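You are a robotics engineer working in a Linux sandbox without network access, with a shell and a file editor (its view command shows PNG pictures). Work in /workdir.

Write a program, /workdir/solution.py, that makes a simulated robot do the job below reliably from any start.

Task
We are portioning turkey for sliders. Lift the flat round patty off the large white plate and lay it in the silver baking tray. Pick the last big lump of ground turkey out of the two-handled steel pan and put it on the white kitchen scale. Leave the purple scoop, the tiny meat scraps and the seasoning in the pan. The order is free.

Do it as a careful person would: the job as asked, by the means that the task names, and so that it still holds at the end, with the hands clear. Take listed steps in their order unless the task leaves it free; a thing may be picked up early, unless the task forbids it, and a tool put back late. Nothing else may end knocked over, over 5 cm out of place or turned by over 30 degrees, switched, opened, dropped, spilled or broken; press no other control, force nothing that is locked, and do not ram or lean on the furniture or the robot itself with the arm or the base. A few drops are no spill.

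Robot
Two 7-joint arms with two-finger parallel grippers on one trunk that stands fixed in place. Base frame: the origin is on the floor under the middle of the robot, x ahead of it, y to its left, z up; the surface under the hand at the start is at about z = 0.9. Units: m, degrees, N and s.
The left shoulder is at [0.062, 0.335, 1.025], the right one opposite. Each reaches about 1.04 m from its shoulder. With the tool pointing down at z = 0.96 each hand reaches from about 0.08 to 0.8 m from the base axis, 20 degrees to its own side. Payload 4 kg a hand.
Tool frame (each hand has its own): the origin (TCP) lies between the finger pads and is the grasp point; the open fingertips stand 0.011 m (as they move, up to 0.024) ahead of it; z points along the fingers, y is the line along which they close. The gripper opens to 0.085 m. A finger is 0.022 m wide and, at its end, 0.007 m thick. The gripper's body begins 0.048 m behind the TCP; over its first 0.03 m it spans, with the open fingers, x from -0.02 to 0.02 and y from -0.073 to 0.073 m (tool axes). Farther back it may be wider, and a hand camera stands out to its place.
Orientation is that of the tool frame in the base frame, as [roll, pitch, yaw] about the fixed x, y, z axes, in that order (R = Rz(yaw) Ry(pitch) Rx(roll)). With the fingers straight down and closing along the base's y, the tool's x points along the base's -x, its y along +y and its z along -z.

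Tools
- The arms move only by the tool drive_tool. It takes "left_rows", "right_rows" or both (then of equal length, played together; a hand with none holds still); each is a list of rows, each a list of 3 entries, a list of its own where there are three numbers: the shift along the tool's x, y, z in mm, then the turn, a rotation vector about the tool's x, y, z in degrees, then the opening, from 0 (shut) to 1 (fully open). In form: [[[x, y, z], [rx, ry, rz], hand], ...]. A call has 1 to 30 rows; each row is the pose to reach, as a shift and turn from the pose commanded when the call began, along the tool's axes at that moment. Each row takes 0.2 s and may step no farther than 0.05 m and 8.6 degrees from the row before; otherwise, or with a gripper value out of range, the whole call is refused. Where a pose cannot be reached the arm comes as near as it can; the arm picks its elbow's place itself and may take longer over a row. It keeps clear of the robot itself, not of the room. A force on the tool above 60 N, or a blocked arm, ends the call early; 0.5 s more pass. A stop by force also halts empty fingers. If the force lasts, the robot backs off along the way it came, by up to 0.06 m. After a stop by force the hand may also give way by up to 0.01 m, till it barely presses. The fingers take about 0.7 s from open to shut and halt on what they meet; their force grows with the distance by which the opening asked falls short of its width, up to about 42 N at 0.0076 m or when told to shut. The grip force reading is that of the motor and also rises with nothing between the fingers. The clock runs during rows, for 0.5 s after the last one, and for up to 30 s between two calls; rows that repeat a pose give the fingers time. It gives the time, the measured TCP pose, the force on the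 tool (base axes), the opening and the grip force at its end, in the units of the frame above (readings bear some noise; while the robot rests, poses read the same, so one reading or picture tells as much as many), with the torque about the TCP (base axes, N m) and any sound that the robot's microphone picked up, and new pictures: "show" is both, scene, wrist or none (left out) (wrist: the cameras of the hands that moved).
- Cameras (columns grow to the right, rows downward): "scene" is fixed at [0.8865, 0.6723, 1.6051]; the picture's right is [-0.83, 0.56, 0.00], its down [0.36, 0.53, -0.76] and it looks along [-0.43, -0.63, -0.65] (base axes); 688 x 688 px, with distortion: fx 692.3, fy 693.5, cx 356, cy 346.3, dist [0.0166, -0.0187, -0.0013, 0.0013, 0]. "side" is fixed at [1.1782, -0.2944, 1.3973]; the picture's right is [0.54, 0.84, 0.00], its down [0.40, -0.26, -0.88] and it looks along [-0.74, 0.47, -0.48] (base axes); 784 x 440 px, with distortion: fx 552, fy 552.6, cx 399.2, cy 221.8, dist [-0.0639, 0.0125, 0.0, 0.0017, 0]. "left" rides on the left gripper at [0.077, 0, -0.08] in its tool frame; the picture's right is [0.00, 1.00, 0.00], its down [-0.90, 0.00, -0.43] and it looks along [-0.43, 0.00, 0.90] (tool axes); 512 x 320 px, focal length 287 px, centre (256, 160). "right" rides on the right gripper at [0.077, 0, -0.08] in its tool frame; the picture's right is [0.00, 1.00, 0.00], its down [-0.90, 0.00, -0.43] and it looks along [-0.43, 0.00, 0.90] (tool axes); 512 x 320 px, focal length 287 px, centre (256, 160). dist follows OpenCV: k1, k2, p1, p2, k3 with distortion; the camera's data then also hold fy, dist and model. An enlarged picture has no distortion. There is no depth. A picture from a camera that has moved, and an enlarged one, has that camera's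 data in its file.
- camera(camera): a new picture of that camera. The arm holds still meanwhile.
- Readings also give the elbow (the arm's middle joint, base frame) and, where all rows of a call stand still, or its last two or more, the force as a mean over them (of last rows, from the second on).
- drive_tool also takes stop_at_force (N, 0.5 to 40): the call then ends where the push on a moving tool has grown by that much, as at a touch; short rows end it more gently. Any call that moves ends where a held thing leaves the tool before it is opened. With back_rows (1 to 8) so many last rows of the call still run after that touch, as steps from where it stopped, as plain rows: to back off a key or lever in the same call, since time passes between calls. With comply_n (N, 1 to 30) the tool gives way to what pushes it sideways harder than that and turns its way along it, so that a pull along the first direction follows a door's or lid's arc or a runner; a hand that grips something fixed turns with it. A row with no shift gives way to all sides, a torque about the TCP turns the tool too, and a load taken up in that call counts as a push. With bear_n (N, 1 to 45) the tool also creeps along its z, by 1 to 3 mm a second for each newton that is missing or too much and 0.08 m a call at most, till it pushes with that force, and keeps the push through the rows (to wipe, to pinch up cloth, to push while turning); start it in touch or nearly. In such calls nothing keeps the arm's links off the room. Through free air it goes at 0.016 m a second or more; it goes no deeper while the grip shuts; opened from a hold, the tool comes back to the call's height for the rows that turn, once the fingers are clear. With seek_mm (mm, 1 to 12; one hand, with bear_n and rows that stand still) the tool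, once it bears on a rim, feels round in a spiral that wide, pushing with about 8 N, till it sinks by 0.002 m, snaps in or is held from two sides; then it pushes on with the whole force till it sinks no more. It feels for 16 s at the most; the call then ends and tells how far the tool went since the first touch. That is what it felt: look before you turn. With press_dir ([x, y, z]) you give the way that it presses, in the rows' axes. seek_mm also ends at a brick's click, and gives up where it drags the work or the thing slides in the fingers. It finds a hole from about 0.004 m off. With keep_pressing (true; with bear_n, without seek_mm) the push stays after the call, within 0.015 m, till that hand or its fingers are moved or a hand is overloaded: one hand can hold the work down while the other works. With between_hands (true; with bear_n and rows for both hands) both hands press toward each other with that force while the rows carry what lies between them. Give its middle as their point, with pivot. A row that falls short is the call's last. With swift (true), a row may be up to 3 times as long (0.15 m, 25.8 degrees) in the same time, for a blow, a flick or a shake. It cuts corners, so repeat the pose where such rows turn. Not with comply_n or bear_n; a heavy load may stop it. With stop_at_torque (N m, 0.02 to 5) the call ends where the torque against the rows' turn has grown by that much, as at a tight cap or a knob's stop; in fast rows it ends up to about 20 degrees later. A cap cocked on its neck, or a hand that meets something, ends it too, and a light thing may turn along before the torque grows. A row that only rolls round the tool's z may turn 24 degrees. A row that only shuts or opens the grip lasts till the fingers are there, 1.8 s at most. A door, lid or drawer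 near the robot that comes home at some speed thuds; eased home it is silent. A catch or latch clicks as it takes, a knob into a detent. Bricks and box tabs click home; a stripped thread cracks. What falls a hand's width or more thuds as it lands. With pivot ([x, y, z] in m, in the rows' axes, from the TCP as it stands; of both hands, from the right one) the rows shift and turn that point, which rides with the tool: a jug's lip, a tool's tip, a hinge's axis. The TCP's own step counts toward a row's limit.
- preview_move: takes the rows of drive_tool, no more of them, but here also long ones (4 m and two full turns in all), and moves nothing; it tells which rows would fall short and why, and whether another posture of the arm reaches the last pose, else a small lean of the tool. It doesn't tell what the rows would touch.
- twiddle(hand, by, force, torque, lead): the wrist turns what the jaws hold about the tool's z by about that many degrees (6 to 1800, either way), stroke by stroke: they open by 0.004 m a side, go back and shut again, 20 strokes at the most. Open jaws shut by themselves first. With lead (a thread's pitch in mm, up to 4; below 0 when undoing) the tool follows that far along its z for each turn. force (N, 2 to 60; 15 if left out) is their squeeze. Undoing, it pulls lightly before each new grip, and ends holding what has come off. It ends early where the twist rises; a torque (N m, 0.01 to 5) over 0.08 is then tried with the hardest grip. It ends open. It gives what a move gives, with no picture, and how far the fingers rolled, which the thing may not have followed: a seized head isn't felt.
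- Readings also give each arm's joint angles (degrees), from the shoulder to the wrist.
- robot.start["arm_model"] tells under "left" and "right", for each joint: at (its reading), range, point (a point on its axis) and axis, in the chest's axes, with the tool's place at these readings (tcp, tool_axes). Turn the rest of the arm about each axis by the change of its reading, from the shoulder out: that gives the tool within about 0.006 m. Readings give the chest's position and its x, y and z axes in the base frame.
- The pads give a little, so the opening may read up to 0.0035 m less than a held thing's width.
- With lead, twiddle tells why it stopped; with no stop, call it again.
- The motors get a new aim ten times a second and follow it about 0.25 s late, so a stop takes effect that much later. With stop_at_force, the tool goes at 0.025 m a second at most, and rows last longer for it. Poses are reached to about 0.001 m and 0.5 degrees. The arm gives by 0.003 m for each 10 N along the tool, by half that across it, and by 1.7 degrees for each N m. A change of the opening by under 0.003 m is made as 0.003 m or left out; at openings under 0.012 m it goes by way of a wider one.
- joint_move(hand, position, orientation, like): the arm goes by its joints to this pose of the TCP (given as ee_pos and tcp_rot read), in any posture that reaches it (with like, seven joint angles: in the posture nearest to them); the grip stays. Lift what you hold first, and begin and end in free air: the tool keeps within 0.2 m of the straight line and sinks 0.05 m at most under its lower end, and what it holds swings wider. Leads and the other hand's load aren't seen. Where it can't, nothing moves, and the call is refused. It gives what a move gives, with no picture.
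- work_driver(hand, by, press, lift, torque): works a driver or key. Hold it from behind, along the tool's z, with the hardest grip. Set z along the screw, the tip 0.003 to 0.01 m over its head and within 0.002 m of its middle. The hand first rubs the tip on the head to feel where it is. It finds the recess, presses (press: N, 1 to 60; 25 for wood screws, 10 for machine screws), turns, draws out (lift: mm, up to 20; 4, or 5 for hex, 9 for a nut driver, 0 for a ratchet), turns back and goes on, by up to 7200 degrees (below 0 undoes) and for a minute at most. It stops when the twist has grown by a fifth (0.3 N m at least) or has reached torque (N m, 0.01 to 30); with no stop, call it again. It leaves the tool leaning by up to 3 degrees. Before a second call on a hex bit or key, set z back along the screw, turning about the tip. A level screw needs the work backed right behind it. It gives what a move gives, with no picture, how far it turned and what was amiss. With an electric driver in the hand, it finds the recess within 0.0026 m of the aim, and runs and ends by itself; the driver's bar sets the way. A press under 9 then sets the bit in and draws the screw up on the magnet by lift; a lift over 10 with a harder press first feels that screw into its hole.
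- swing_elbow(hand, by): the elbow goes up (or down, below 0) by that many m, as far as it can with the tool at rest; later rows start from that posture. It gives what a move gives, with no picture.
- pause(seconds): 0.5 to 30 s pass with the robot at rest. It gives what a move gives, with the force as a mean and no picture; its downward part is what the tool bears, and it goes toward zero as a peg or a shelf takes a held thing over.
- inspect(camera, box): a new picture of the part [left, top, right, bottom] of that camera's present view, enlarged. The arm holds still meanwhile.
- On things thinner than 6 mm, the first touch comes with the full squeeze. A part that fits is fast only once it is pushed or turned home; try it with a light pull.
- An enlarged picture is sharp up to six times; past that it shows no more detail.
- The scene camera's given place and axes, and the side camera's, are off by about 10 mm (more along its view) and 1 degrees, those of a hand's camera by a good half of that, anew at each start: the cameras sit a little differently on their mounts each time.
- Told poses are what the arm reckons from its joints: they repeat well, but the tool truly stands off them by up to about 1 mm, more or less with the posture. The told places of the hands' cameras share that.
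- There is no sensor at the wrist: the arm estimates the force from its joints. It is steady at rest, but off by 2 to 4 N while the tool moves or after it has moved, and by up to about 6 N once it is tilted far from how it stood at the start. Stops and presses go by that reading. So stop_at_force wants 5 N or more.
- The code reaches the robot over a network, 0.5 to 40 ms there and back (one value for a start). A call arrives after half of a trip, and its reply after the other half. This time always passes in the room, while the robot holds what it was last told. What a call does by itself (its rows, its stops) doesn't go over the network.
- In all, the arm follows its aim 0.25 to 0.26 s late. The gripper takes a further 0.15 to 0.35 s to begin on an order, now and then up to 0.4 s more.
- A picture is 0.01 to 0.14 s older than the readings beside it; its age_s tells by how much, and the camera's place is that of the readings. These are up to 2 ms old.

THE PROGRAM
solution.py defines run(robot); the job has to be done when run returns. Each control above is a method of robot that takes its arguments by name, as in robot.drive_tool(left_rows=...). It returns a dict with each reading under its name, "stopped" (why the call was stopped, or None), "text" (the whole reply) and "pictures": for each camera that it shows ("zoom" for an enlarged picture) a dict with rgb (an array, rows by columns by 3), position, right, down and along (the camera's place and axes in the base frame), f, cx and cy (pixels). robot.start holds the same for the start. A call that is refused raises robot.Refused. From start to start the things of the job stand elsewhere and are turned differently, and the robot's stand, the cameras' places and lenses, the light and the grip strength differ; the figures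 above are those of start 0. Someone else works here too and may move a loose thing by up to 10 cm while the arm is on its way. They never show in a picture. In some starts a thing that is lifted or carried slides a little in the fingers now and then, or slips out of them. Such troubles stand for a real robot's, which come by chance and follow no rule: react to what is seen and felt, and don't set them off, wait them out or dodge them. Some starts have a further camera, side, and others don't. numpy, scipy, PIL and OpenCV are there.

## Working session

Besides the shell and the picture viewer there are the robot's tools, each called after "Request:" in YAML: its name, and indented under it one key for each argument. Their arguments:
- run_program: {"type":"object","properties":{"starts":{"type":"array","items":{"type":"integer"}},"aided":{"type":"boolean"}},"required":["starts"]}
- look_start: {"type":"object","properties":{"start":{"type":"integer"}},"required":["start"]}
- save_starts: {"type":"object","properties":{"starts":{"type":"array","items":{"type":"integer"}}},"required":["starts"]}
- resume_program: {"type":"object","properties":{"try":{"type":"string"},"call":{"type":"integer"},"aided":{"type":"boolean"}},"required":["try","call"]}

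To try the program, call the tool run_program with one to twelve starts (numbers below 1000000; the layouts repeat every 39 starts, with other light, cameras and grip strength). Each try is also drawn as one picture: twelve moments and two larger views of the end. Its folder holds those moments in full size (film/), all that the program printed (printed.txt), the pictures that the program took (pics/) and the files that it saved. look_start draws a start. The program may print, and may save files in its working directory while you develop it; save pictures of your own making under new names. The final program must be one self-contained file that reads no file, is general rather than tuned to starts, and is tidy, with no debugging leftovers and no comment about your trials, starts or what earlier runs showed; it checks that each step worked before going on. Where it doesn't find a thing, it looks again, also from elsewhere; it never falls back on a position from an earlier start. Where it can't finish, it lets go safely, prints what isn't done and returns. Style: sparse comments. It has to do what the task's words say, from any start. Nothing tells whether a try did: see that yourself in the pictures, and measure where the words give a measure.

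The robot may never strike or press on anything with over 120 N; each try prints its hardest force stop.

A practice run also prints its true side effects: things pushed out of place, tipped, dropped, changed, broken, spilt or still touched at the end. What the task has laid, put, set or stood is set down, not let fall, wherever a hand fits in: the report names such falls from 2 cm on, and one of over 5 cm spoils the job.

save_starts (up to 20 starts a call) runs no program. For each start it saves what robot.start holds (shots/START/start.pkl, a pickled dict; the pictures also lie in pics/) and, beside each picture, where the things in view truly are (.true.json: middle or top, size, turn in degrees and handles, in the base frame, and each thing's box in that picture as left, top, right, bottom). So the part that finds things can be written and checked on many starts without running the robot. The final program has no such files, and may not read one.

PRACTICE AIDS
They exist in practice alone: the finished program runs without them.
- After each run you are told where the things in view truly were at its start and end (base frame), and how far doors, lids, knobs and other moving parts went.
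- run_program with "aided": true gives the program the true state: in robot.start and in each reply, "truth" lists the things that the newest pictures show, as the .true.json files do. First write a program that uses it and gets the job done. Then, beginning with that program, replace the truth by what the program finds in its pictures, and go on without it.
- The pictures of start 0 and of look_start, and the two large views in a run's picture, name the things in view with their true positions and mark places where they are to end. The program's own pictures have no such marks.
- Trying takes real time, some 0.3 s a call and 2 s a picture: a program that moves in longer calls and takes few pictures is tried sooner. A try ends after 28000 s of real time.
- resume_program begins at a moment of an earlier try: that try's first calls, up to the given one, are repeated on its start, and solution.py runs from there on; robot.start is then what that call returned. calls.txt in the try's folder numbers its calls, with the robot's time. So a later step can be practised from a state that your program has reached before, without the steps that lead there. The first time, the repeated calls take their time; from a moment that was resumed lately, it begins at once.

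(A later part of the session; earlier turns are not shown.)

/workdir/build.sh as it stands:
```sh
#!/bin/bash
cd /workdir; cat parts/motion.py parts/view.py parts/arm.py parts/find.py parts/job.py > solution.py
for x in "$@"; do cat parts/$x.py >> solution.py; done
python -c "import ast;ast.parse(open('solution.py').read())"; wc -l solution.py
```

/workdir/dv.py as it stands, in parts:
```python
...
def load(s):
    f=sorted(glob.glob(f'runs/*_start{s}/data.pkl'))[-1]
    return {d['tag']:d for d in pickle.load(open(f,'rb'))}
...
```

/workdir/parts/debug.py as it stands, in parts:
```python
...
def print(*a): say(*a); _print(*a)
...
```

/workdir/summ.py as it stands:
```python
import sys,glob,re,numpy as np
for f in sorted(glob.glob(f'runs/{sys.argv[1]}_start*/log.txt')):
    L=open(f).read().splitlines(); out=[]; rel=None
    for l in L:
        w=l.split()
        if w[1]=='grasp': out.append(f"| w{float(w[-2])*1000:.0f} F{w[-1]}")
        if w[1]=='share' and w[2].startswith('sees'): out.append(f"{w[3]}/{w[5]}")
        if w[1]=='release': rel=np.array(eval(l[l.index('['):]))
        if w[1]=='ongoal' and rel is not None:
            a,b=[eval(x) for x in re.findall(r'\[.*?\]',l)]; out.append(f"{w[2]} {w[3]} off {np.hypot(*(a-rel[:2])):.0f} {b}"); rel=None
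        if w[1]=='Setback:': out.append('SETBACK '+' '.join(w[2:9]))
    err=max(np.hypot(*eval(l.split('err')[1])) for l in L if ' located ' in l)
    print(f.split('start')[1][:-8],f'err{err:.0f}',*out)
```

Request:
run_program:
  starts: [12190,24,8,2,22,38]
  aided: true

```text
start 12190: the program ran to its end; ended at 179 s after 136 calls; force stops 0; side effects: none; picture: runs/038_start12190/film.png
truly, at the start (base frame, m): turkey patty middle [0.695, -0.102, 0.915]; baking tray middle [0.386, 0.251, 0.909], turned 90.0 degrees; ground turkey lump middle [0.783, 0.197, 0.936]; kitchen scale pan top [0.38, -0.112, 0.918], turned 0.0 degrees; kitchen scale tare button middle [0.435, -0.216, 0.919], slid to -0.0 (shut 0.0, open 0.002); kitchen scale middle [0.38, -0.13, 0.909], turned 0.0 degrees; white patty plate middle [0.64, -0.134, 0.912], turned -90.0 degrees; purple portion scoop middle [0.654, 0.127, 0.984], turned 45.0 degrees; ground turkey scrap middle [0.665, 0.256, 0.935]; ground turkey scrap middle [0.694, 0.263, 0.923]; steel mixing pan middle [0.751, 0.2, 0.969], turned -90.0 degrees; parsley leaf middle [0.722, 0.124, 0.92], turned -90.0 degrees; parsley leaf middle [0.732, 0.287, 0.92], turned -90.0 degrees; bamboo chopping board middle [0.756, 0.221, 0.908], turned -90.0 degrees
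truly, at the end (base frame, m): turkey patty middle [0.385, 0.186, 0.913]; baking tray middle [0.386, 0.251, 0.909], turned 90.0 degrees; ground turkey lump middle [0.359, -0.114, 0.927]; kitchen scale pan top [0.38, -0.112, 0.918], turned 0.0 degrees
truly, parts that move: kitchen scale tare button slides from 0 (shut) to 2 (open) mm: -0 at the start, -0 to -0 on the way, -0 at the end
Done: lump to the scale.
Done: patty to the tray.

start 24: the program ran to its end; ended at 172 s after 134 calls; force stops 0; side effects: none; picture: runs/038_start24/film.png
truly, at the start (base frame, m): turkey patty middle [0.645, -0.102, 0.915]; baking tray middle [0.304, 0.225, 0.909], turned -93.0 degrees; ground turkey lump middle [0.733, 0.197, 0.936]; kitchen scale pan top [0.33, -0.112, 0.918], turned 0.0 degrees; kitchen scale tare button middle [0.385, -0.216, 0.919], slid to -0.0 (shut 0.0, open 0.002); kitchen scale middle [0.33, -0.13, 0.909], turned 0.0 degrees; white patty plate middle [0.59, -0.134, 0.912], turned -90.0 degrees; purple portion scoop middle [0.604, 0.127, 0.984], turned 45.0 degrees; ground turkey scrap middle [0.615, 0.256, 0.935]; ground turkey scrap middle [0.644, 0.263, 0.923]; steel mixing pan middle [0.701, 0.2, 0.969], turned -90.0 degrees; parsley leaf middle [0.652, 0.128, 0.92], turned -90.0 degrees; parsley leaf middle [0.662, 0.131, 0.92], turned -90.0 degrees; parsley leaf middle [0.682, 0.287, 0.92], turned -90.0 degrees; parsley leaf middle [0.672, 0.124, 0.92], turned -90.0 degrees; bamboo chopping board middle [0.706, 0.221, 0.908], turned -90.0 degrees
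truly, at the end (base frame, m): turkey patty middle [0.296, 0.162, 0.913]; baking tray middle [0.304, 0.225, 0.909], turned -93.0 degrees; ground turkey lump middle [0.344, -0.122, 0.936]; kitchen scale pan top [0.33, -0.112, 0.918], turned 0.0 degrees
truly, parts that move: kitchen scale tare button slides from 0 (shut) to 2 (open) mm: -0 at the start, -0 to -0 on the way, -0 at the end
Done: lump to the scale.
Done: patty to the tray.

start 8: the program ran to its end; ended at 173 s after 134 calls; force stops 0; side effects: none; picture: runs/038_start8/film.png
truly, at the start (base frame, m): turkey patty middle [0.695, -0.102, 0.915]; baking tray middle [0.38, 0.247, 0.909], turned -103.0 degrees; ground turkey lump middle [0.783, 0.197, 0.936]; kitchen scale pan top [0.38, -0.112, 0.918], turned 0.0 degrees; kitchen scale middle [0.38, -0.13, 0.909], turned 0.0 degrees; kitchen scale tare button middle [0.435, -0.216, 0.919], slid to -0.0 (shut 0.0, open 0.002); white patty plate middle [0.64, -0.134, 0.912], turned -90.0 degrees; purple portion scoop middle [0.654, 0.127, 0.984], turned 45.0 degrees
truly, at the end (base frame, m): turkey patty middle [0.366, 0.18, 0.913]; baking tray middle [0.38, 0.247, 0.909], turned -103.0 degrees; ground turkey lump middle [0.383, -0.113, 0.935]; kitchen scale pan top [0.38, -0.112, 0.918], turned 0.0 degrees
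truly, parts that move: kitchen scale tare button slides from 0 (shut) to 2 (open) mm: -0 at the start, -0 to -0 on the way, -0 at the end
Done: lump to the scale.
Done: patty to the tray.

start 2: the program ran to its end; ended at 175 s after 135 calls; force stops 0; side effects: none; picture: runs/038_start2/film.png
truly, at the start (base frame, m): turkey patty middle [0.695, -0.102, 0.915]; baking tray middle [0.4, 0.311, 0.909], turned -94.0 degrees; ground turkey lump middle [0.783, 0.197, 0.936]; kitchen scale pan top [0.38, -0.112, 0.918], turned 0.0 degrees; kitchen scale middle [0.38, -0.13, 0.909], turned 0.0 degrees; kitchen scale tare button middle [0.435, -0.216, 0.919], slid to -0.0 (shut 0.0, open 0.002); white patty plate middle [0.64, -0.134, 0.912], turned -90.0 degrees; purple portion scoop middle [0.654, 0.127, 0.984], turned 45.0 degrees
truly, at the end (base frame, m): turkey patty middle [0.401, 0.25, 0.913]; baking tray middle [0.4, 0.311, 0.909], turned -94.0 degrees; ground turkey lump middle [0.384, -0.105, 0.935]; kitchen scale pan top [0.38, -0.112, 0.918], turned 0.0 degrees
truly, parts that move: kitchen scale tare button slides from 0 (shut) to 2 (open) mm: -0 at the start, -0 to -0 on the way, -0 at the end; dial turns from 0 (shut) to 355 (open) degrees: 0 at the start, 0 to 0 on the way, 0 at the end
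Done: lump to the scale.
Done: patty to the tray.

start 22: the program ran to its end; ended at 167 s after 134 calls; force stops 0; side effects: none; picture: runs/038_start22/film.png
truly, at the start (base frame, m): turkey patty middle [0.695, -0.102, 0.915]; baking tray middle [0.386, 0.251, 0.909], turned 90.0 degrees; ground turkey lump middle [0.783, 0.197, 0.936]; kitchen scale pan top [0.38, -0.112, 0.918], turned 0.0 degrees; kitchen scale middle [0.38, -0.13, 0.909], turned 0.0 degrees; kitchen scale tare button middle [0.435, -0.216, 0.919], slid to -0.0 (shut 0.0, open 0.002); white patty plate middle [0.64, -0.134, 0.912], turned -90.0 degrees; purple portion scoop middle [0.654, 0.127, 0.984], turned 45.0 degrees; ground turkey scrap middle [0.665, 0.256, 0.935]
truly, at the end (base frame, m): turkey patty middle [0.38, 0.184, 0.913]; baking tray middle [0.386, 0.251, 0.909], turned 90.0 degrees; ground turkey lump middle [0.385, -0.112, 0.935]; kitchen scale pan top [0.38, -0.112, 0.918], turned 0.0 degrees
truly, parts that move: kitchen scale tare button slides from 0 (shut) to 2 (open) mm: -0 at the start, -0 to -0 on the way, -0 at the end
Done: lump to the scale.
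Done: patty to the tray.

start 38: the program ran to its end; ended at 177 s after 135 calls; force stops 0; side effects: none; picture: runs/038_start38/film.png
truly, at the start (base frame, m): turkey patty middle [0.695, -0.102, 0.915]; baking tray middle [0.375, 0.26, 0.909], turned 79.0 degrees; ground turkey lump middle [0.783, 0.197, 0.936]; kitchen scale pan top [0.38, -0.112, 0.918], turned 0.0 degrees; kitchen scale middle [0.38, -0.13, 0.909], turned 0.0 degrees; kitchen scale tare button middle [0.435, -0.216, 0.919], slid to -0.0 (shut 0.0, open 0.002); purple portion scoop middle [0.654, 0.127, 0.984], turned 45.0 degrees; white patty plate middle [0.64, -0.134, 0.912], turned -90.0 degrees; ground turkey scrap middle [0.665, 0.256, 0.935]
truly, at the end (base frame, m): turkey patty middle [0.36, 0.195, 0.913]; baking tray middle [0.375, 0.26, 0.909], turned 79.0 degrees; ground turkey lump middle [0.374, -0.108, 0.935]; kitchen scale pan top [0.38, -0.112, 0.918], turned 0.0 degrees
truly, parts that move: kitchen scale tare button slides from 0 (shut) to 2 (open) mm: -0 at the start, -0 to -0 on the way, -0 at the end
Done: lump to the scale.
Done: patty to the tray.
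```

```bash
cd /workdir && grep -E "unwind|SHORT" runs/038_start*/log.txt | cut -c1-220; python summ.py 038; for s in 12190 24; do echo == $s; grep -E "joints left" runs/038_start$s/log.txt | cut -c1-130; done
```

```text
runs/038_start12190/log.txt:  12.3 unwind left [77, -14, 110, 72, 13, 104, 17] -> [-42, 7, 8, 70, -1, 102, 30] [300, 600, 1200] None
runs/038_start2/log.txt:   9.8 unwind left [3, 11, 68, 72, -11, 104, 42] -> [-44, 7, 6, 70, -1, 102, 29] [300, 600, 1200] None
runs/038_start2/log.txt:  21.6 unwind right [1, 10, 64, 72, -10, 103, 41] -> [-43, 7, 8, 71, -2, 102, 30] [299, -601, 1199] None
runs/038_start24/log.txt:  12.2 unwind left [75, -14, 107, 72, 14, 104, 16] -> [-43, 7, 8, 71, -1, 102, 30] [299, 601, 1200] None
runs/038_start38/log.txt:  98.5 unwind left [7, 13, 75, 72, -13, 104, 45] -> [-43, 7, 8, 70, -1, 103, 30] [298, 600, 1201] None
runs/038_start8/log.txt:  10.6 unwind left [10, 16, 83, 72, -17, 105, 49] -> [-43, 7, 7, 70, -1, 102, 30] [300, 600, 1200] None
12190 err36 | w12 F4.2 0.97/3.2 0.97/3.4 lump True off 20 [66, 42, 940] | w42 F1.5 1.0/1.1 1.0/0.3 patty True off 3 [72, 49, 925]
2 err22 | w17 F3.2 1.0/2.0 1.0/1.5 lump True off 6 [58, 31, 958] | w44 F2.0 1.0/0.7 1.0/0.9 patty True off 5 [73, 51, 922]
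22 err27 | w18 F2.7 1.0/1.6 1.0/1.2 lump True off 6 [55, 30, 956] | w43 F1.7 1.0/0.6 0.73/0.8 patty True off 1 [73, 51, 923]
24 err17 | w16 F4.5 0.97/2.7 1.0/2.3 lump True off 15 [59, 28, 958] | w43 F1.4 1.0/0.7 1.0/0.8 patty True off 3 [75, 50, 925]
38 err18 | w14 F1.7 1.0/1.1 1.0/1.9 lump True off 8 [60, 45, 950] | w42 F0.9 1.0/0.7 0.97/0.5 patty True off 2 [74, 50, 926]
8 err31 | w18 F3.1 0.93/1.9 1.0/1.0 lump True off 3 [57, 30, 958] | w43 F1.6 1.0/1.2 1.0/1.0 patty True off 4 [70, 51, 926]
== 12190
   6.2     joints left [300, 600, 1200] 200 [77, -14, 110, 72, 13, 104, 17] elbow [52, 424, 1435] ['travel', 'park']
  25.6     joints left [435, -112, 982] 180 [34, 44, -34, 60, 23, 82, -64] elbow [302, 173, 1331] ['travel', 'calibrate']
  32.8     joints left [301, 599, 1203] 200 [-41, 7, 9, 70, -1, 103, 29] elbow [97, 369, 1442] ['travel', 'park']
  50.6     joints left [498, 187, 1218] 161 [7, 25, -23, 44, 10, 112, -6] elbow [235, 314, 1407] ['travel', 'locate']
  52.9     joints left [670, 199, 1325] 167 [4, 26, -20, 32, 13, 87, -3] elbow [244, 322, 1403] ['travel', 'locate']
  55.5     joints left [743, 219, 1126] 168 [3, 44, -20, 30, 15, 88, -2] elbow [353, 318, 1326] ['travel', 'seek']
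  61.5     joints left [748, 208, 1120] 131 [4, 46, -24, 28, 19, 88, 33] elbow [362, 314, 1318] ['travel', 'close_in']
  70.8     joints left [782, 199, 952] 129 [5, 59, -21, 31, 19, 80, 35] elbow [419, 304, 1243] ['grasp', 'serve']
  88.9     joints left [382, -114, 983] 85 [30, 32, -40, 83, 26, 60, 21] elbow [257, 226, 1382] ['deliver', 'serve']
  91.0     joints left [382, -114, 951] 85 [30, 34, -39, 87, 27, 55, 19] elbow [265, 219, 1375] ['touch_down', 'deliver']
  94.0     joints left [375, -103, 1008] 85 [28, 30, -41, 83, 24, 63, 22] elbow [243, 240, 1393] ['release', '_release']
 100.0     joints left [303, 599, 1204] 199 [-38, 8, 13, 70, -1, 103, 30] elbow [101, 369, 1442] ['travel', 'park']
 158.2     joints left [440, 184, 1120] 155 [6, 14, -21, 78, 5, 89, -1] elbow [160, 326, 1434] ['travel', 'seek']
 166.6     joints left [301, 598, 1201] 199 [-34, 7, 18, 70, -2, 103, 31] elbow [102, 365, 1442] ['travel', 'park']
== 24
   6.2     joints left [300, 601, 1200] 200 [75, -14, 107, 72, 14, 104, 16] elbow [48, 429, 1434] ['travel', 'park']
  25.1     joints left [400, -121, 981] 180 [35, 43, -38, 64, 24, 81, -69] elbow [294, 173, 1337] ['travel', 'calibrate']
  32.4     joints left [300, 598, 1201] 200 [-41, 7, 9, 70, -1, 102, 30] elbow [96, 368, 1442] ['travel', 'park']
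  50.1     joints left [394, 180, 1217] 154 [0, 11, -33, 64, 6, 106, -5] elbow [137, 337, 1438] ['travel', 'locate']
  52.6     joints left [631, 215, 1330] 168 [2, 26, -26, 29, 16, 97, -4] elbow [240, 329, 1405] ['travel', 'locate']
  54.5     joints left [709, 218, 1130] 167 [3, 44, -24, 29, 19, 95, -3] elbow [352, 319, 1328] ['travel', 'seek']
  60.8     joints left [723, 201, 1120] 131 [5, 46, -27, 27, 22, 94, 31] elbow [362, 312, 1317] ['travel', 'close_in']
  70.5     joints left [732, 198, 947] 126 [5, 60, -28, 31, 24, 90, 35] elbow [421, 307, 1240] ['grasp', 'serve']
  84.8     joints left [335, -114, 984] 79 [33, 37, -46, 77, 27, 74, 22] elbow [274, 201, 1364] ['deliver', 'serve']
  87.1     joints left [335, -115, 945] 79 [33, 39, -44, 82, 29, 68, 20] elbow [282, 194, 1355] ['touch_down', 'deliver']
  90.9     joints left [332, -112, 1004] 79 [32, 36, -47, 76, 27, 76, 22] elbow [269, 207, 1369] ['release', '_release']
  96.4     joints left [300, 600, 1199] 199 [-40, 7, 10, 71, -1, 102, 30] elbow [98, 369, 1442] ['travel', 'park']
 151.1     joints left [351, 148, 1121] 143 [3, 6, -32, 88, 3, 87, 1] elbow [97, 334, 1444] ['travel', 'seek']
 159.4     joints left [301, 599, 1201] 200 [-34, 7, 17, 71, -2, 102, 31] elbow [101, 364, 1442] ['travel', 'park']
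```

View /workdir/runs/038_start12190/film.png

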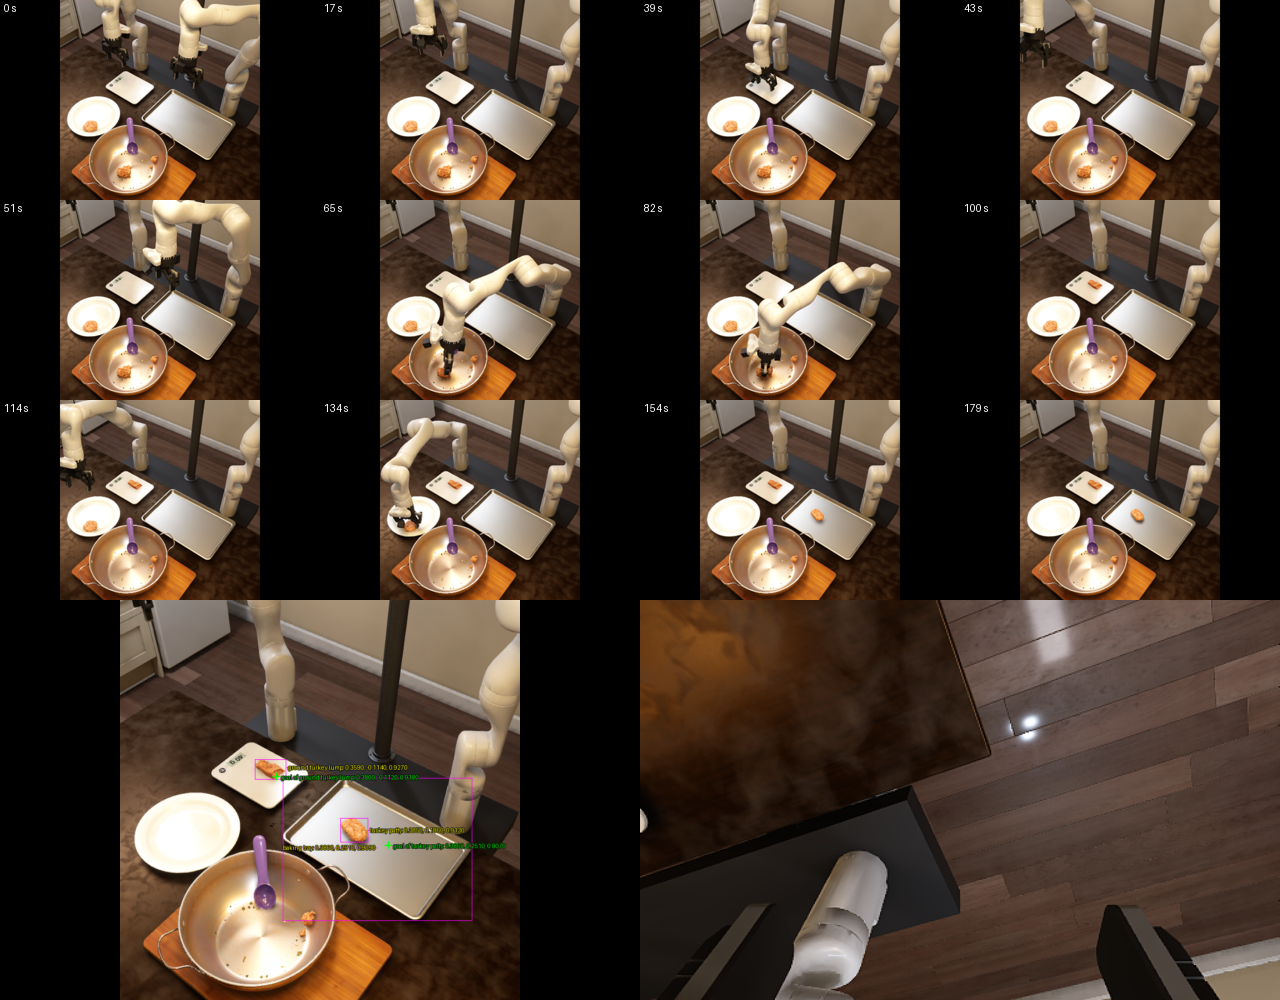

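```bash
cd /workdir && sed -n 58,76p runs/036_start12190/calls.txt
```

```text
58 78.6 s camera
59 82.3 s drive_tool
60 82.3 s camera
61 82.3 s camera
62 84.6 s drive_tool
63 86.1 s drive_tool
64 87.6 s drive_tool
65 88.7 s drive_tool
66 92.5 s drive_tool
67 96.4 s drive_tool
68 97.9 s drive_tool
69 98.9 s pause
70 98.9 s camera
71 99.6 s drive_tool
72 100.7 s pause
73 100.7 s camera
74 100.7 s camera
75 105.6 s drive_tool
76 110.4 s drive_tool
```

Request:
resume_program:
  try: "036_start12190"
  call: 66
  aided: true

```text
start 12190: the program ran to its end; ended at 339 s after 201 calls; force stops 0; side effects: none; picture: runs/039_start12190/film.png
truly, at the start (base frame, m): turkey patty middle [0.695, -0.102, 0.915]; baking tray middle [0.386, 0.251, 0.909], turned 90.0 degrees; ground turkey lump middle [0.783, 0.197, 0.936]; kitchen scale pan top [0.38, -0.112, 0.918], turned 0.0 degrees; kitchen scale tare button middle [0.435, -0.216, 0.919], slid to -0.0 (shut 0.0, open 0.002); kitchen scale middle [0.38, -0.13, 0.909], turned 0.0 degrees; white patty plate middle [0.64, -0.134, 0.912], turned -90.0 degrees; purple portion scoop middle [0.654, 0.127, 0.984], turned 45.0 degrees; ground turkey scrap middle [0.665, 0.256, 0.935]; ground turkey scrap middle [0.694, 0.263, 0.923]; steel mixing pan middle [0.751, 0.2, 0.969], turned -90.0 degrees; parsley leaf middle [0.722, 0.124, 0.92], turned -90.0 degrees; parsley leaf middle [0.732, 0.287, 0.92], turned -90.0 degrees; bamboo chopping board middle [0.756, 0.221, 0.908], turned -90.0 degrees
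truly, at the end (base frame, m): turkey patty middle [0.385, 0.185, 0.913]; baking tray middle [0.386, 0.251, 0.909], turned 90.0 degrees; ground turkey lump middle [0.38, -0.116, 0.93]; kitchen scale pan top [0.38, -0.112, 0.918], turned 0.0 degrees
truly, parts that move: kitchen scale tare button slides from 0 (shut) to 2 (open) mm: -0 at the start, -0 to -0 on the way, -0 at the end
Setback: the lump slipped from the fingers.
Done: lump to the scale.
Done: patty to the tray.
```

```bash
cd /workdir && grep -vE "joints|match" runs/039_start12190/log.txt | cut -c1-200
```

```text
  99.5 unwind left [74, -29, 80, 72, 31, 110, -4] -> [-42, 7, 8, 71, -1, 102, 30] [299, 601, 1200] None
 103.5 located scale [373, -129] 90.0 None err [24, -30]
 113.8   mount left [-5, -2, -1] 29.7
 125.7   mount right [-2, 4, 18] 35.2
 129.1 located scale [382, -132] 90.0 None err [15, -27]
 131.2 located plate [640, -135] 0.0 None err [15, -24]
 139.5 located tray [385, 246] -90.0 None err [15, -27]
 142.4 located pan [751, 201] 0.0 -141.18375608630342 err [9, -21]
 148.1   pieces []
 161.6   pieces [([429, 17], [48, 36, 952], 171)]
 161.6 ongoal lump False [429, 17] [48, 36, 952]
 165.2 plan lump [429, 19, 920] [81.  0.  0.] [36, 58, -1]
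 169.0   share close_in 1.0 force 0.1
 174.9   pieces [([428, 6], [42, 35, 955], 93)]
 174.9 plan lump [429, 8, 919] [73.  0.  0.] [37, 59, -2]
 176.7   share close_in 0.97 force 0.1
 179.5   moved left [429, 8, 919] aim z 909 stopped in row 8 (left hand): the force on the tool changed 
 182.1   moved left [430, 8, 922] aim z 888 stopped in row 2 (left hand): the force on the tool changed 
 192.9 grasp [430, 8, 925] hang 25 w 0.0156 4.2
 194.7   share sees_meat_held 0.1 force 0.1
 194.7 Setback: the lump slipped from the fingers.
 194.7   share sees_meat_held 0.03 force 0.1
 194.7 release left [429, 8, 981]
 205.0   pieces [([455, 2], [67, 44, 922], 78)]
 205.0 ongoal lump False [455, 2] [67, 44, 922]
 205.0 plan lump [453, 3, 935] [168.   0.   0.] [44, 66, -18]
 207.0   share close_in 1.0 force 0.1
 212.8   pieces [([454, 3], [67, 45, 920], 78)]
 212.8 plan lump [455, 5, 911] [78.  0.  0.] [67, 85, -20]
 217.6   share close_in 1.0 force 0.1
 222.9   pieces [([456, 3], [70, 46, 920], 81)]
 222.9 plan lump [456, 5, 911] [81.  0.  0.] [70, 85, -21]
 224.8   share close_in 0.97 force 0.0
 227.7   moved left [457, 6, 911] aim z 901 stopped in row 8 (left hand): the force on the tool changed 
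 231.0   moved left [458, 6, 915] aim z 880 stopped in row 3 (left hand): the force on the tool changed 
 246.4 grasp [456, 6, 924] hang 24 w 0.0332 2.7
 247.4   share sees_meat_held 0.63 force 1.0
 248.6   share sees_meat_held 0.87 force 1.3
 251.2   moved left [383, -114, 945] aim z 941 stopped in row 8 (left hand): the force on the tool changed 
 251.2 release left [383, -114, 945]
 268.5   pieces [([381, -110], [57, 40, 943], 156)]
 268.5 ongoal lump True [381, -110] [57, 40, 943]
 275.8   pieces [([651, 10], [100, 14, 913], 87), ([697, -102], [61, 59, 923], 126)]
 275.8 ongoal patty False [697, -102] [61, 59, 923]
 275.8 plan patty [695, -103, 920] [-149.    0.    0.] [59, 81, 20]
 277.8   share close_in 1.0 force 0.0
 283.2   pieces [([696, -100], [63, 59, 923], 81)]
 283.2 plan patty [694, -101, 920] [-149.    0.    0.] [61, 83, 20]
 285.4   share close_in 1.0 force 0.2
 288.5   moved right [694, -101, 919] aim z 911 stopped in row 8 (right hand): the force on the tool changed
 292.2   moved right [694, -101, 923] aim z 888 stopped in row 3 (right hand): the force on the tool changed
 299.9 grasp [694, -101, 929] hang 23 w 0.0432 1.4
 300.7   share sees_meat_held 1.0 force 1.3
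 303.4   share sees_meat_held 1.0 force 0.5
 305.1   moved right [384, 186, 926] aim z 925 
 305.1 release right [384, 186, 926]
 322.1   pieces [([388, 184], [70, 50, 923], 156)]
 322.1 ongoal patty True [388, 184] [70, 50, 923]
 334.9   pieces [([383, -114], [56, 40, 940], 153)]
 334.9 ongoal lump True [383, -114] [56, 40, 940]
 339.5 Done: lump to the scale.
 339.5 Done: patty to the tray.
```

View /workdir/runs/039_start12190/film.png

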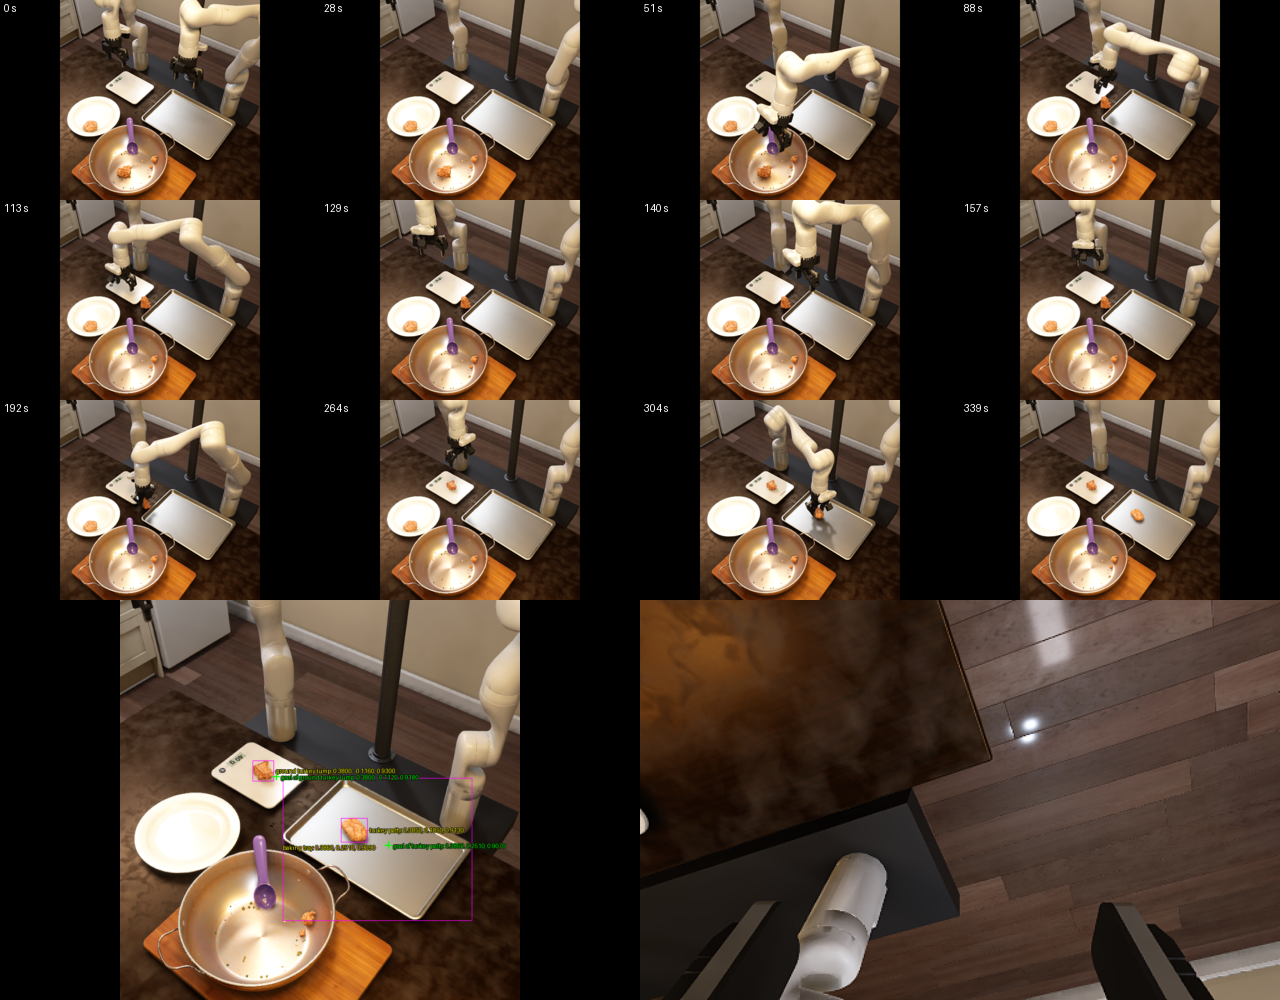

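```bash
cd /workdir && python - <<'EOF'
import glob
n=0
for f in sorted(glob.glob('runs/*/log.txt')):
    for l in open(f):
        if '  pieces [' in l:
            try: P=eval(l[l.index('['):])
            except Exception: continue
            for p in P:
                n+=1
                try: L,W,T=p[1]
                except Exception: continue
                if L<=45 and W>21: print(f.split('/')[1], l.split()[0], p)
print(n)
EOF
grep -l -i scrap shots/*/pics/*.true.json | head -1 | xargs -I{} python -c "
import json
d=json.load(open('{}'))
d=d if isinstance(d,list) else d.get('things',d)
for t in d:
    if 'scrap' in str(t) or 'lump' in str(t): print(t)
"
```

```text
014_start389 51.5 ([671, 247], [30, 23, 958], 6)
014_start389 159.7 ([370, 126], [44, 22, 925], 90)
014_start411 56.9 ([731, 203], [45, 26, 961], 120)
029_start501 53.0 ([822, 429], [34, 22, 925], 75)
029_start600 55.8 ([732, 155], [44, 24, 956], 117)
029_start600 176.3 ([725, -203], [45, 32, 928], 24)
033_start11 161.2 ([382, -97], [35, 26, 955], 150)
033_start8 167.4 ([386, -87], [32, 22, 959], 102)
033_start9 54.8 ([613, 207], [39, 36, 949], 36)
036_start12190 115.8 ([428, 8], [36, 34, 953], 78)
036_start12190 133.1 ([429, 7], [40, 36, 955], 84)
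036_start12190 148.4 ([429, 10], [41, 36, 955], 162)
036_start12190 161.0 ([428, 7], [38, 33, 955], 84)
036_start12190 176.2 ([427, 11], [38, 34, 953], 177)
036_start12190 191.1 ([425, 8], [38, 34, 955], 6)
036_start12190 206.7 ([424, 7], [38, 35, 955], 15)
038_start24 58.5 ([768, 425], [39, 23, 925], 87)
039_start12190 174.9 ([428, 6], [42, 35, 955], 93)
646
{'name': 'ground turkey lump', 'centre': [0.783, 0.147, 0.936], 'corners': [[0.805, 0.129, 0.931], [0.784, 0.177, 0.93], [0.759, 0.164, 0.954], [0.797, 0.119, 0.931]], 'top_z': 0.958}
{'name': 'ground turkey scrap', 'centre': [0.665, 0.206, 0.935], 'corners': [[0.675, 0.204, 0.933], [0.666, 0.219, 0.933], [0.651, 0.205, 0.942], [0.66, 0.194, 0.93]], 'top_z': 0.945}
{'name': 'ground turkey scrap', 'centre': [0.694, 0.213, 0.923], 'corners': [[0.701, 0.217, 0.925], [0.691, 0.22, 0.923], [0.685, 0.212, 0.925], [0.695, 0.208, 0.924]], 'top_z': 0.928}
```

```bash
cd /workdir && grep -E "^ +(51.5|54.8|56.9|55.8) +(pieces|ongoal)" runs/014_start389/log.txt runs/033_start9/log.txt runs/014_start411/log.txt runs/029_start600/log.txt; grep -E "pieces|ongoal" runs/033_start11/log.txt runs/033_start8/log.txt | tail -30; grep -E "located pan" runs/014_start389/log.txt runs/033_start9/log.txt
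```

```text
runs/014_start389/log.txt:  51.5   pieces [([671, 247], [30, 23, 958], 6), ([784, 200], [58, 35, 962], 48)]
runs/033_start9/log.txt:  54.8   pieces [([613, 207], [39, 36, 949], 36), ([717, 376], [139, 19, 917], 90), ([734, 146], [53, 36, 962], 33), ([818, 376], [44, 13, 914], 90)]
runs/033_start9/log.txt:  54.8 ongoal lump False [734, 146] [53, 36, 962]
runs/014_start411/log.txt:  56.9   pieces [([731, 203], [45, 26, 961], 120), ([836, 146], [52, 29, 959], 36)]
runs/029_start600/log.txt:  55.8   pieces [([732, 155], [44, 24, 956], 117), ([838, 99], [54, 30, 958], 39), ([871, 329], [32, 18, 928], 93)]
runs/029_start600/log.txt:  55.8 ongoal lump False [838, 99] [54, 30, 958]
runs/033_start11/log.txt:  54.2   pieces [([698, -87], [59, 43, 923], 81), ([783, 193], [54, 37, 962], 33)]
runs/033_start11/log.txt:  54.2 ongoal lump False [783, 193] [54, 37, 962]
runs/033_start11/log.txt:  62.7   pieces [([786, 195], [57, 32, 959], 36)]
runs/033_start11/log.txt: 101.0   pieces [([382, -110], [59, 30, 958], 168)]
runs/033_start11/log.txt: 101.0 ongoal lump True [382, -110] [59, 30, 958]
runs/033_start11/log.txt: 108.6   pieces [([697, -101], [61, 60, 923], 129)]
runs/033_start11/log.txt: 108.6 ongoal patty False [697, -101] [61, 60, 923]
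runs/033_start11/log.txt: 114.1   pieces [([696, -100], [59, 58, 925], 126)]
runs/033_start11/log.txt: 114.1 ongoal patty False [696, -100] [59, 58, 925]
runs/033_start11/log.txt: 121.2   pieces [([696, -99], [63, 59, 925], 87)]
runs/033_start11/log.txt: 161.2   pieces [([373, 245], [69, 44, 923], 162), ([382, -97], [35, 26, 955], 150)]
runs/033_start11/log.txt: 161.2 ongoal patty True [373, 245] [69, 44, 923]
runs/033_start11/log.txt: 173.5   pieces [([380, -111], [59, 30, 955], 168)]
runs/033_start11/log.txt: 173.5 ongoal lump True [380, -111] [59, 30, 955]
runs/033_start8/log.txt:  53.6   pieces [([783, 196], [54, 35, 959], 36)]
runs/033_start8/log.txt:  53.6 ongoal lump False [783, 196] [54, 35, 959]
runs/033_start8/log.txt:  63.0   pieces [([784, 194], [59, 35, 956], 30)]
runs/033_start8/log.txt: 106.0   pieces [([383, -112], [59, 30, 956], 165)]
runs/033_start8/log.txt: 106.0 ongoal lump True [383, -112] [59, 30, 956]
runs/033_start8/log.txt: 112.2   pieces [([628, 12], [60, 14, 917], 87), ([696, -101], [59, 58, 923], 138), ([683, 10], [39, 14, 916], 84), ([728, 9], [41, 13, 920], 93)]
runs/033_start8/log.txt: 112.2 ongoal patty False [696, -101] [59, 58, 923]
runs/033_start8/log.txt: 118.0   pieces [([683, 10], [159, 14, 922], 87), ([695, -99], [59, 57, 928], 108)]
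runs/033_start8/log.txt: 118.0 ongoal patty False [695, -99] [59, 57, 928]
runs/033_start8/log.txt: 125.0   pieces [([696, -99], [64, 60, 925], 93)]
runs/033_start8/log.txt: 167.4   pieces [([370, 185], [72, 44, 920], 162), ([386, -87], [32, 22, 959], 102)]
runs/033_start8/log.txt: 167.4 ongoal patty True [370, 185] [72, 44, 920]
runs/033_start8/log.txt: 179.6   pieces [([384, -112], [59, 31, 958], 165)]
runs/033_start8/log.txt: 179.6 ongoal lump True [384, -112] [59, 31, 958]
runs/014_start389/log.txt:  45.9 located pan [748, 201] 0.0 -140.96337148143868
runs/033_start9/log.txt:  49.0 located pan [697, 147] 0.0 -142.09847948945622 err [15, 3]
```

```bash
cd /workdir && ./build.sh && cp solution.py final_candidate2.py && md5sum solution.py && python -m pyflakes solution.py 2>/dev/null; awk 'length>121' solution.py | head; grep -nE "open\(|pickle|truth|import " solution.py; python -c "
L=[1,3,5,7,9,11,13,15,17,19,21,23]+list(range(24,39))+[0,2,4,6,8,12,16,20,22]
S=[39*(600+13*i)+l for i,l in enumerate(L)]
print(S[:12]);print(S[12:24]);print(S[24:])"
```

```text
830 solution.py
55d7165d6ffe3c133de49e553cecdeca  solution.py
2:from dataclasses import dataclass, field
4:import cv2
5:import numpy as np
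6:from scipy import ndimage
7:from scipy.spatial.transform import Rotation
[23401, 23910, 24419, 24928, 25437, 25946, 26455, 26964, 27473, 27982, 28491, 29000]
[29508, 30016, 30524, 31032, 31540, 32048, 32556, 33064, 33572, 34080, 34588, 35096]
[35604, 36112, 36620, 37089, 37598, 38107, 38616, 39125, 39636, 40147, 40658, 41167]
```

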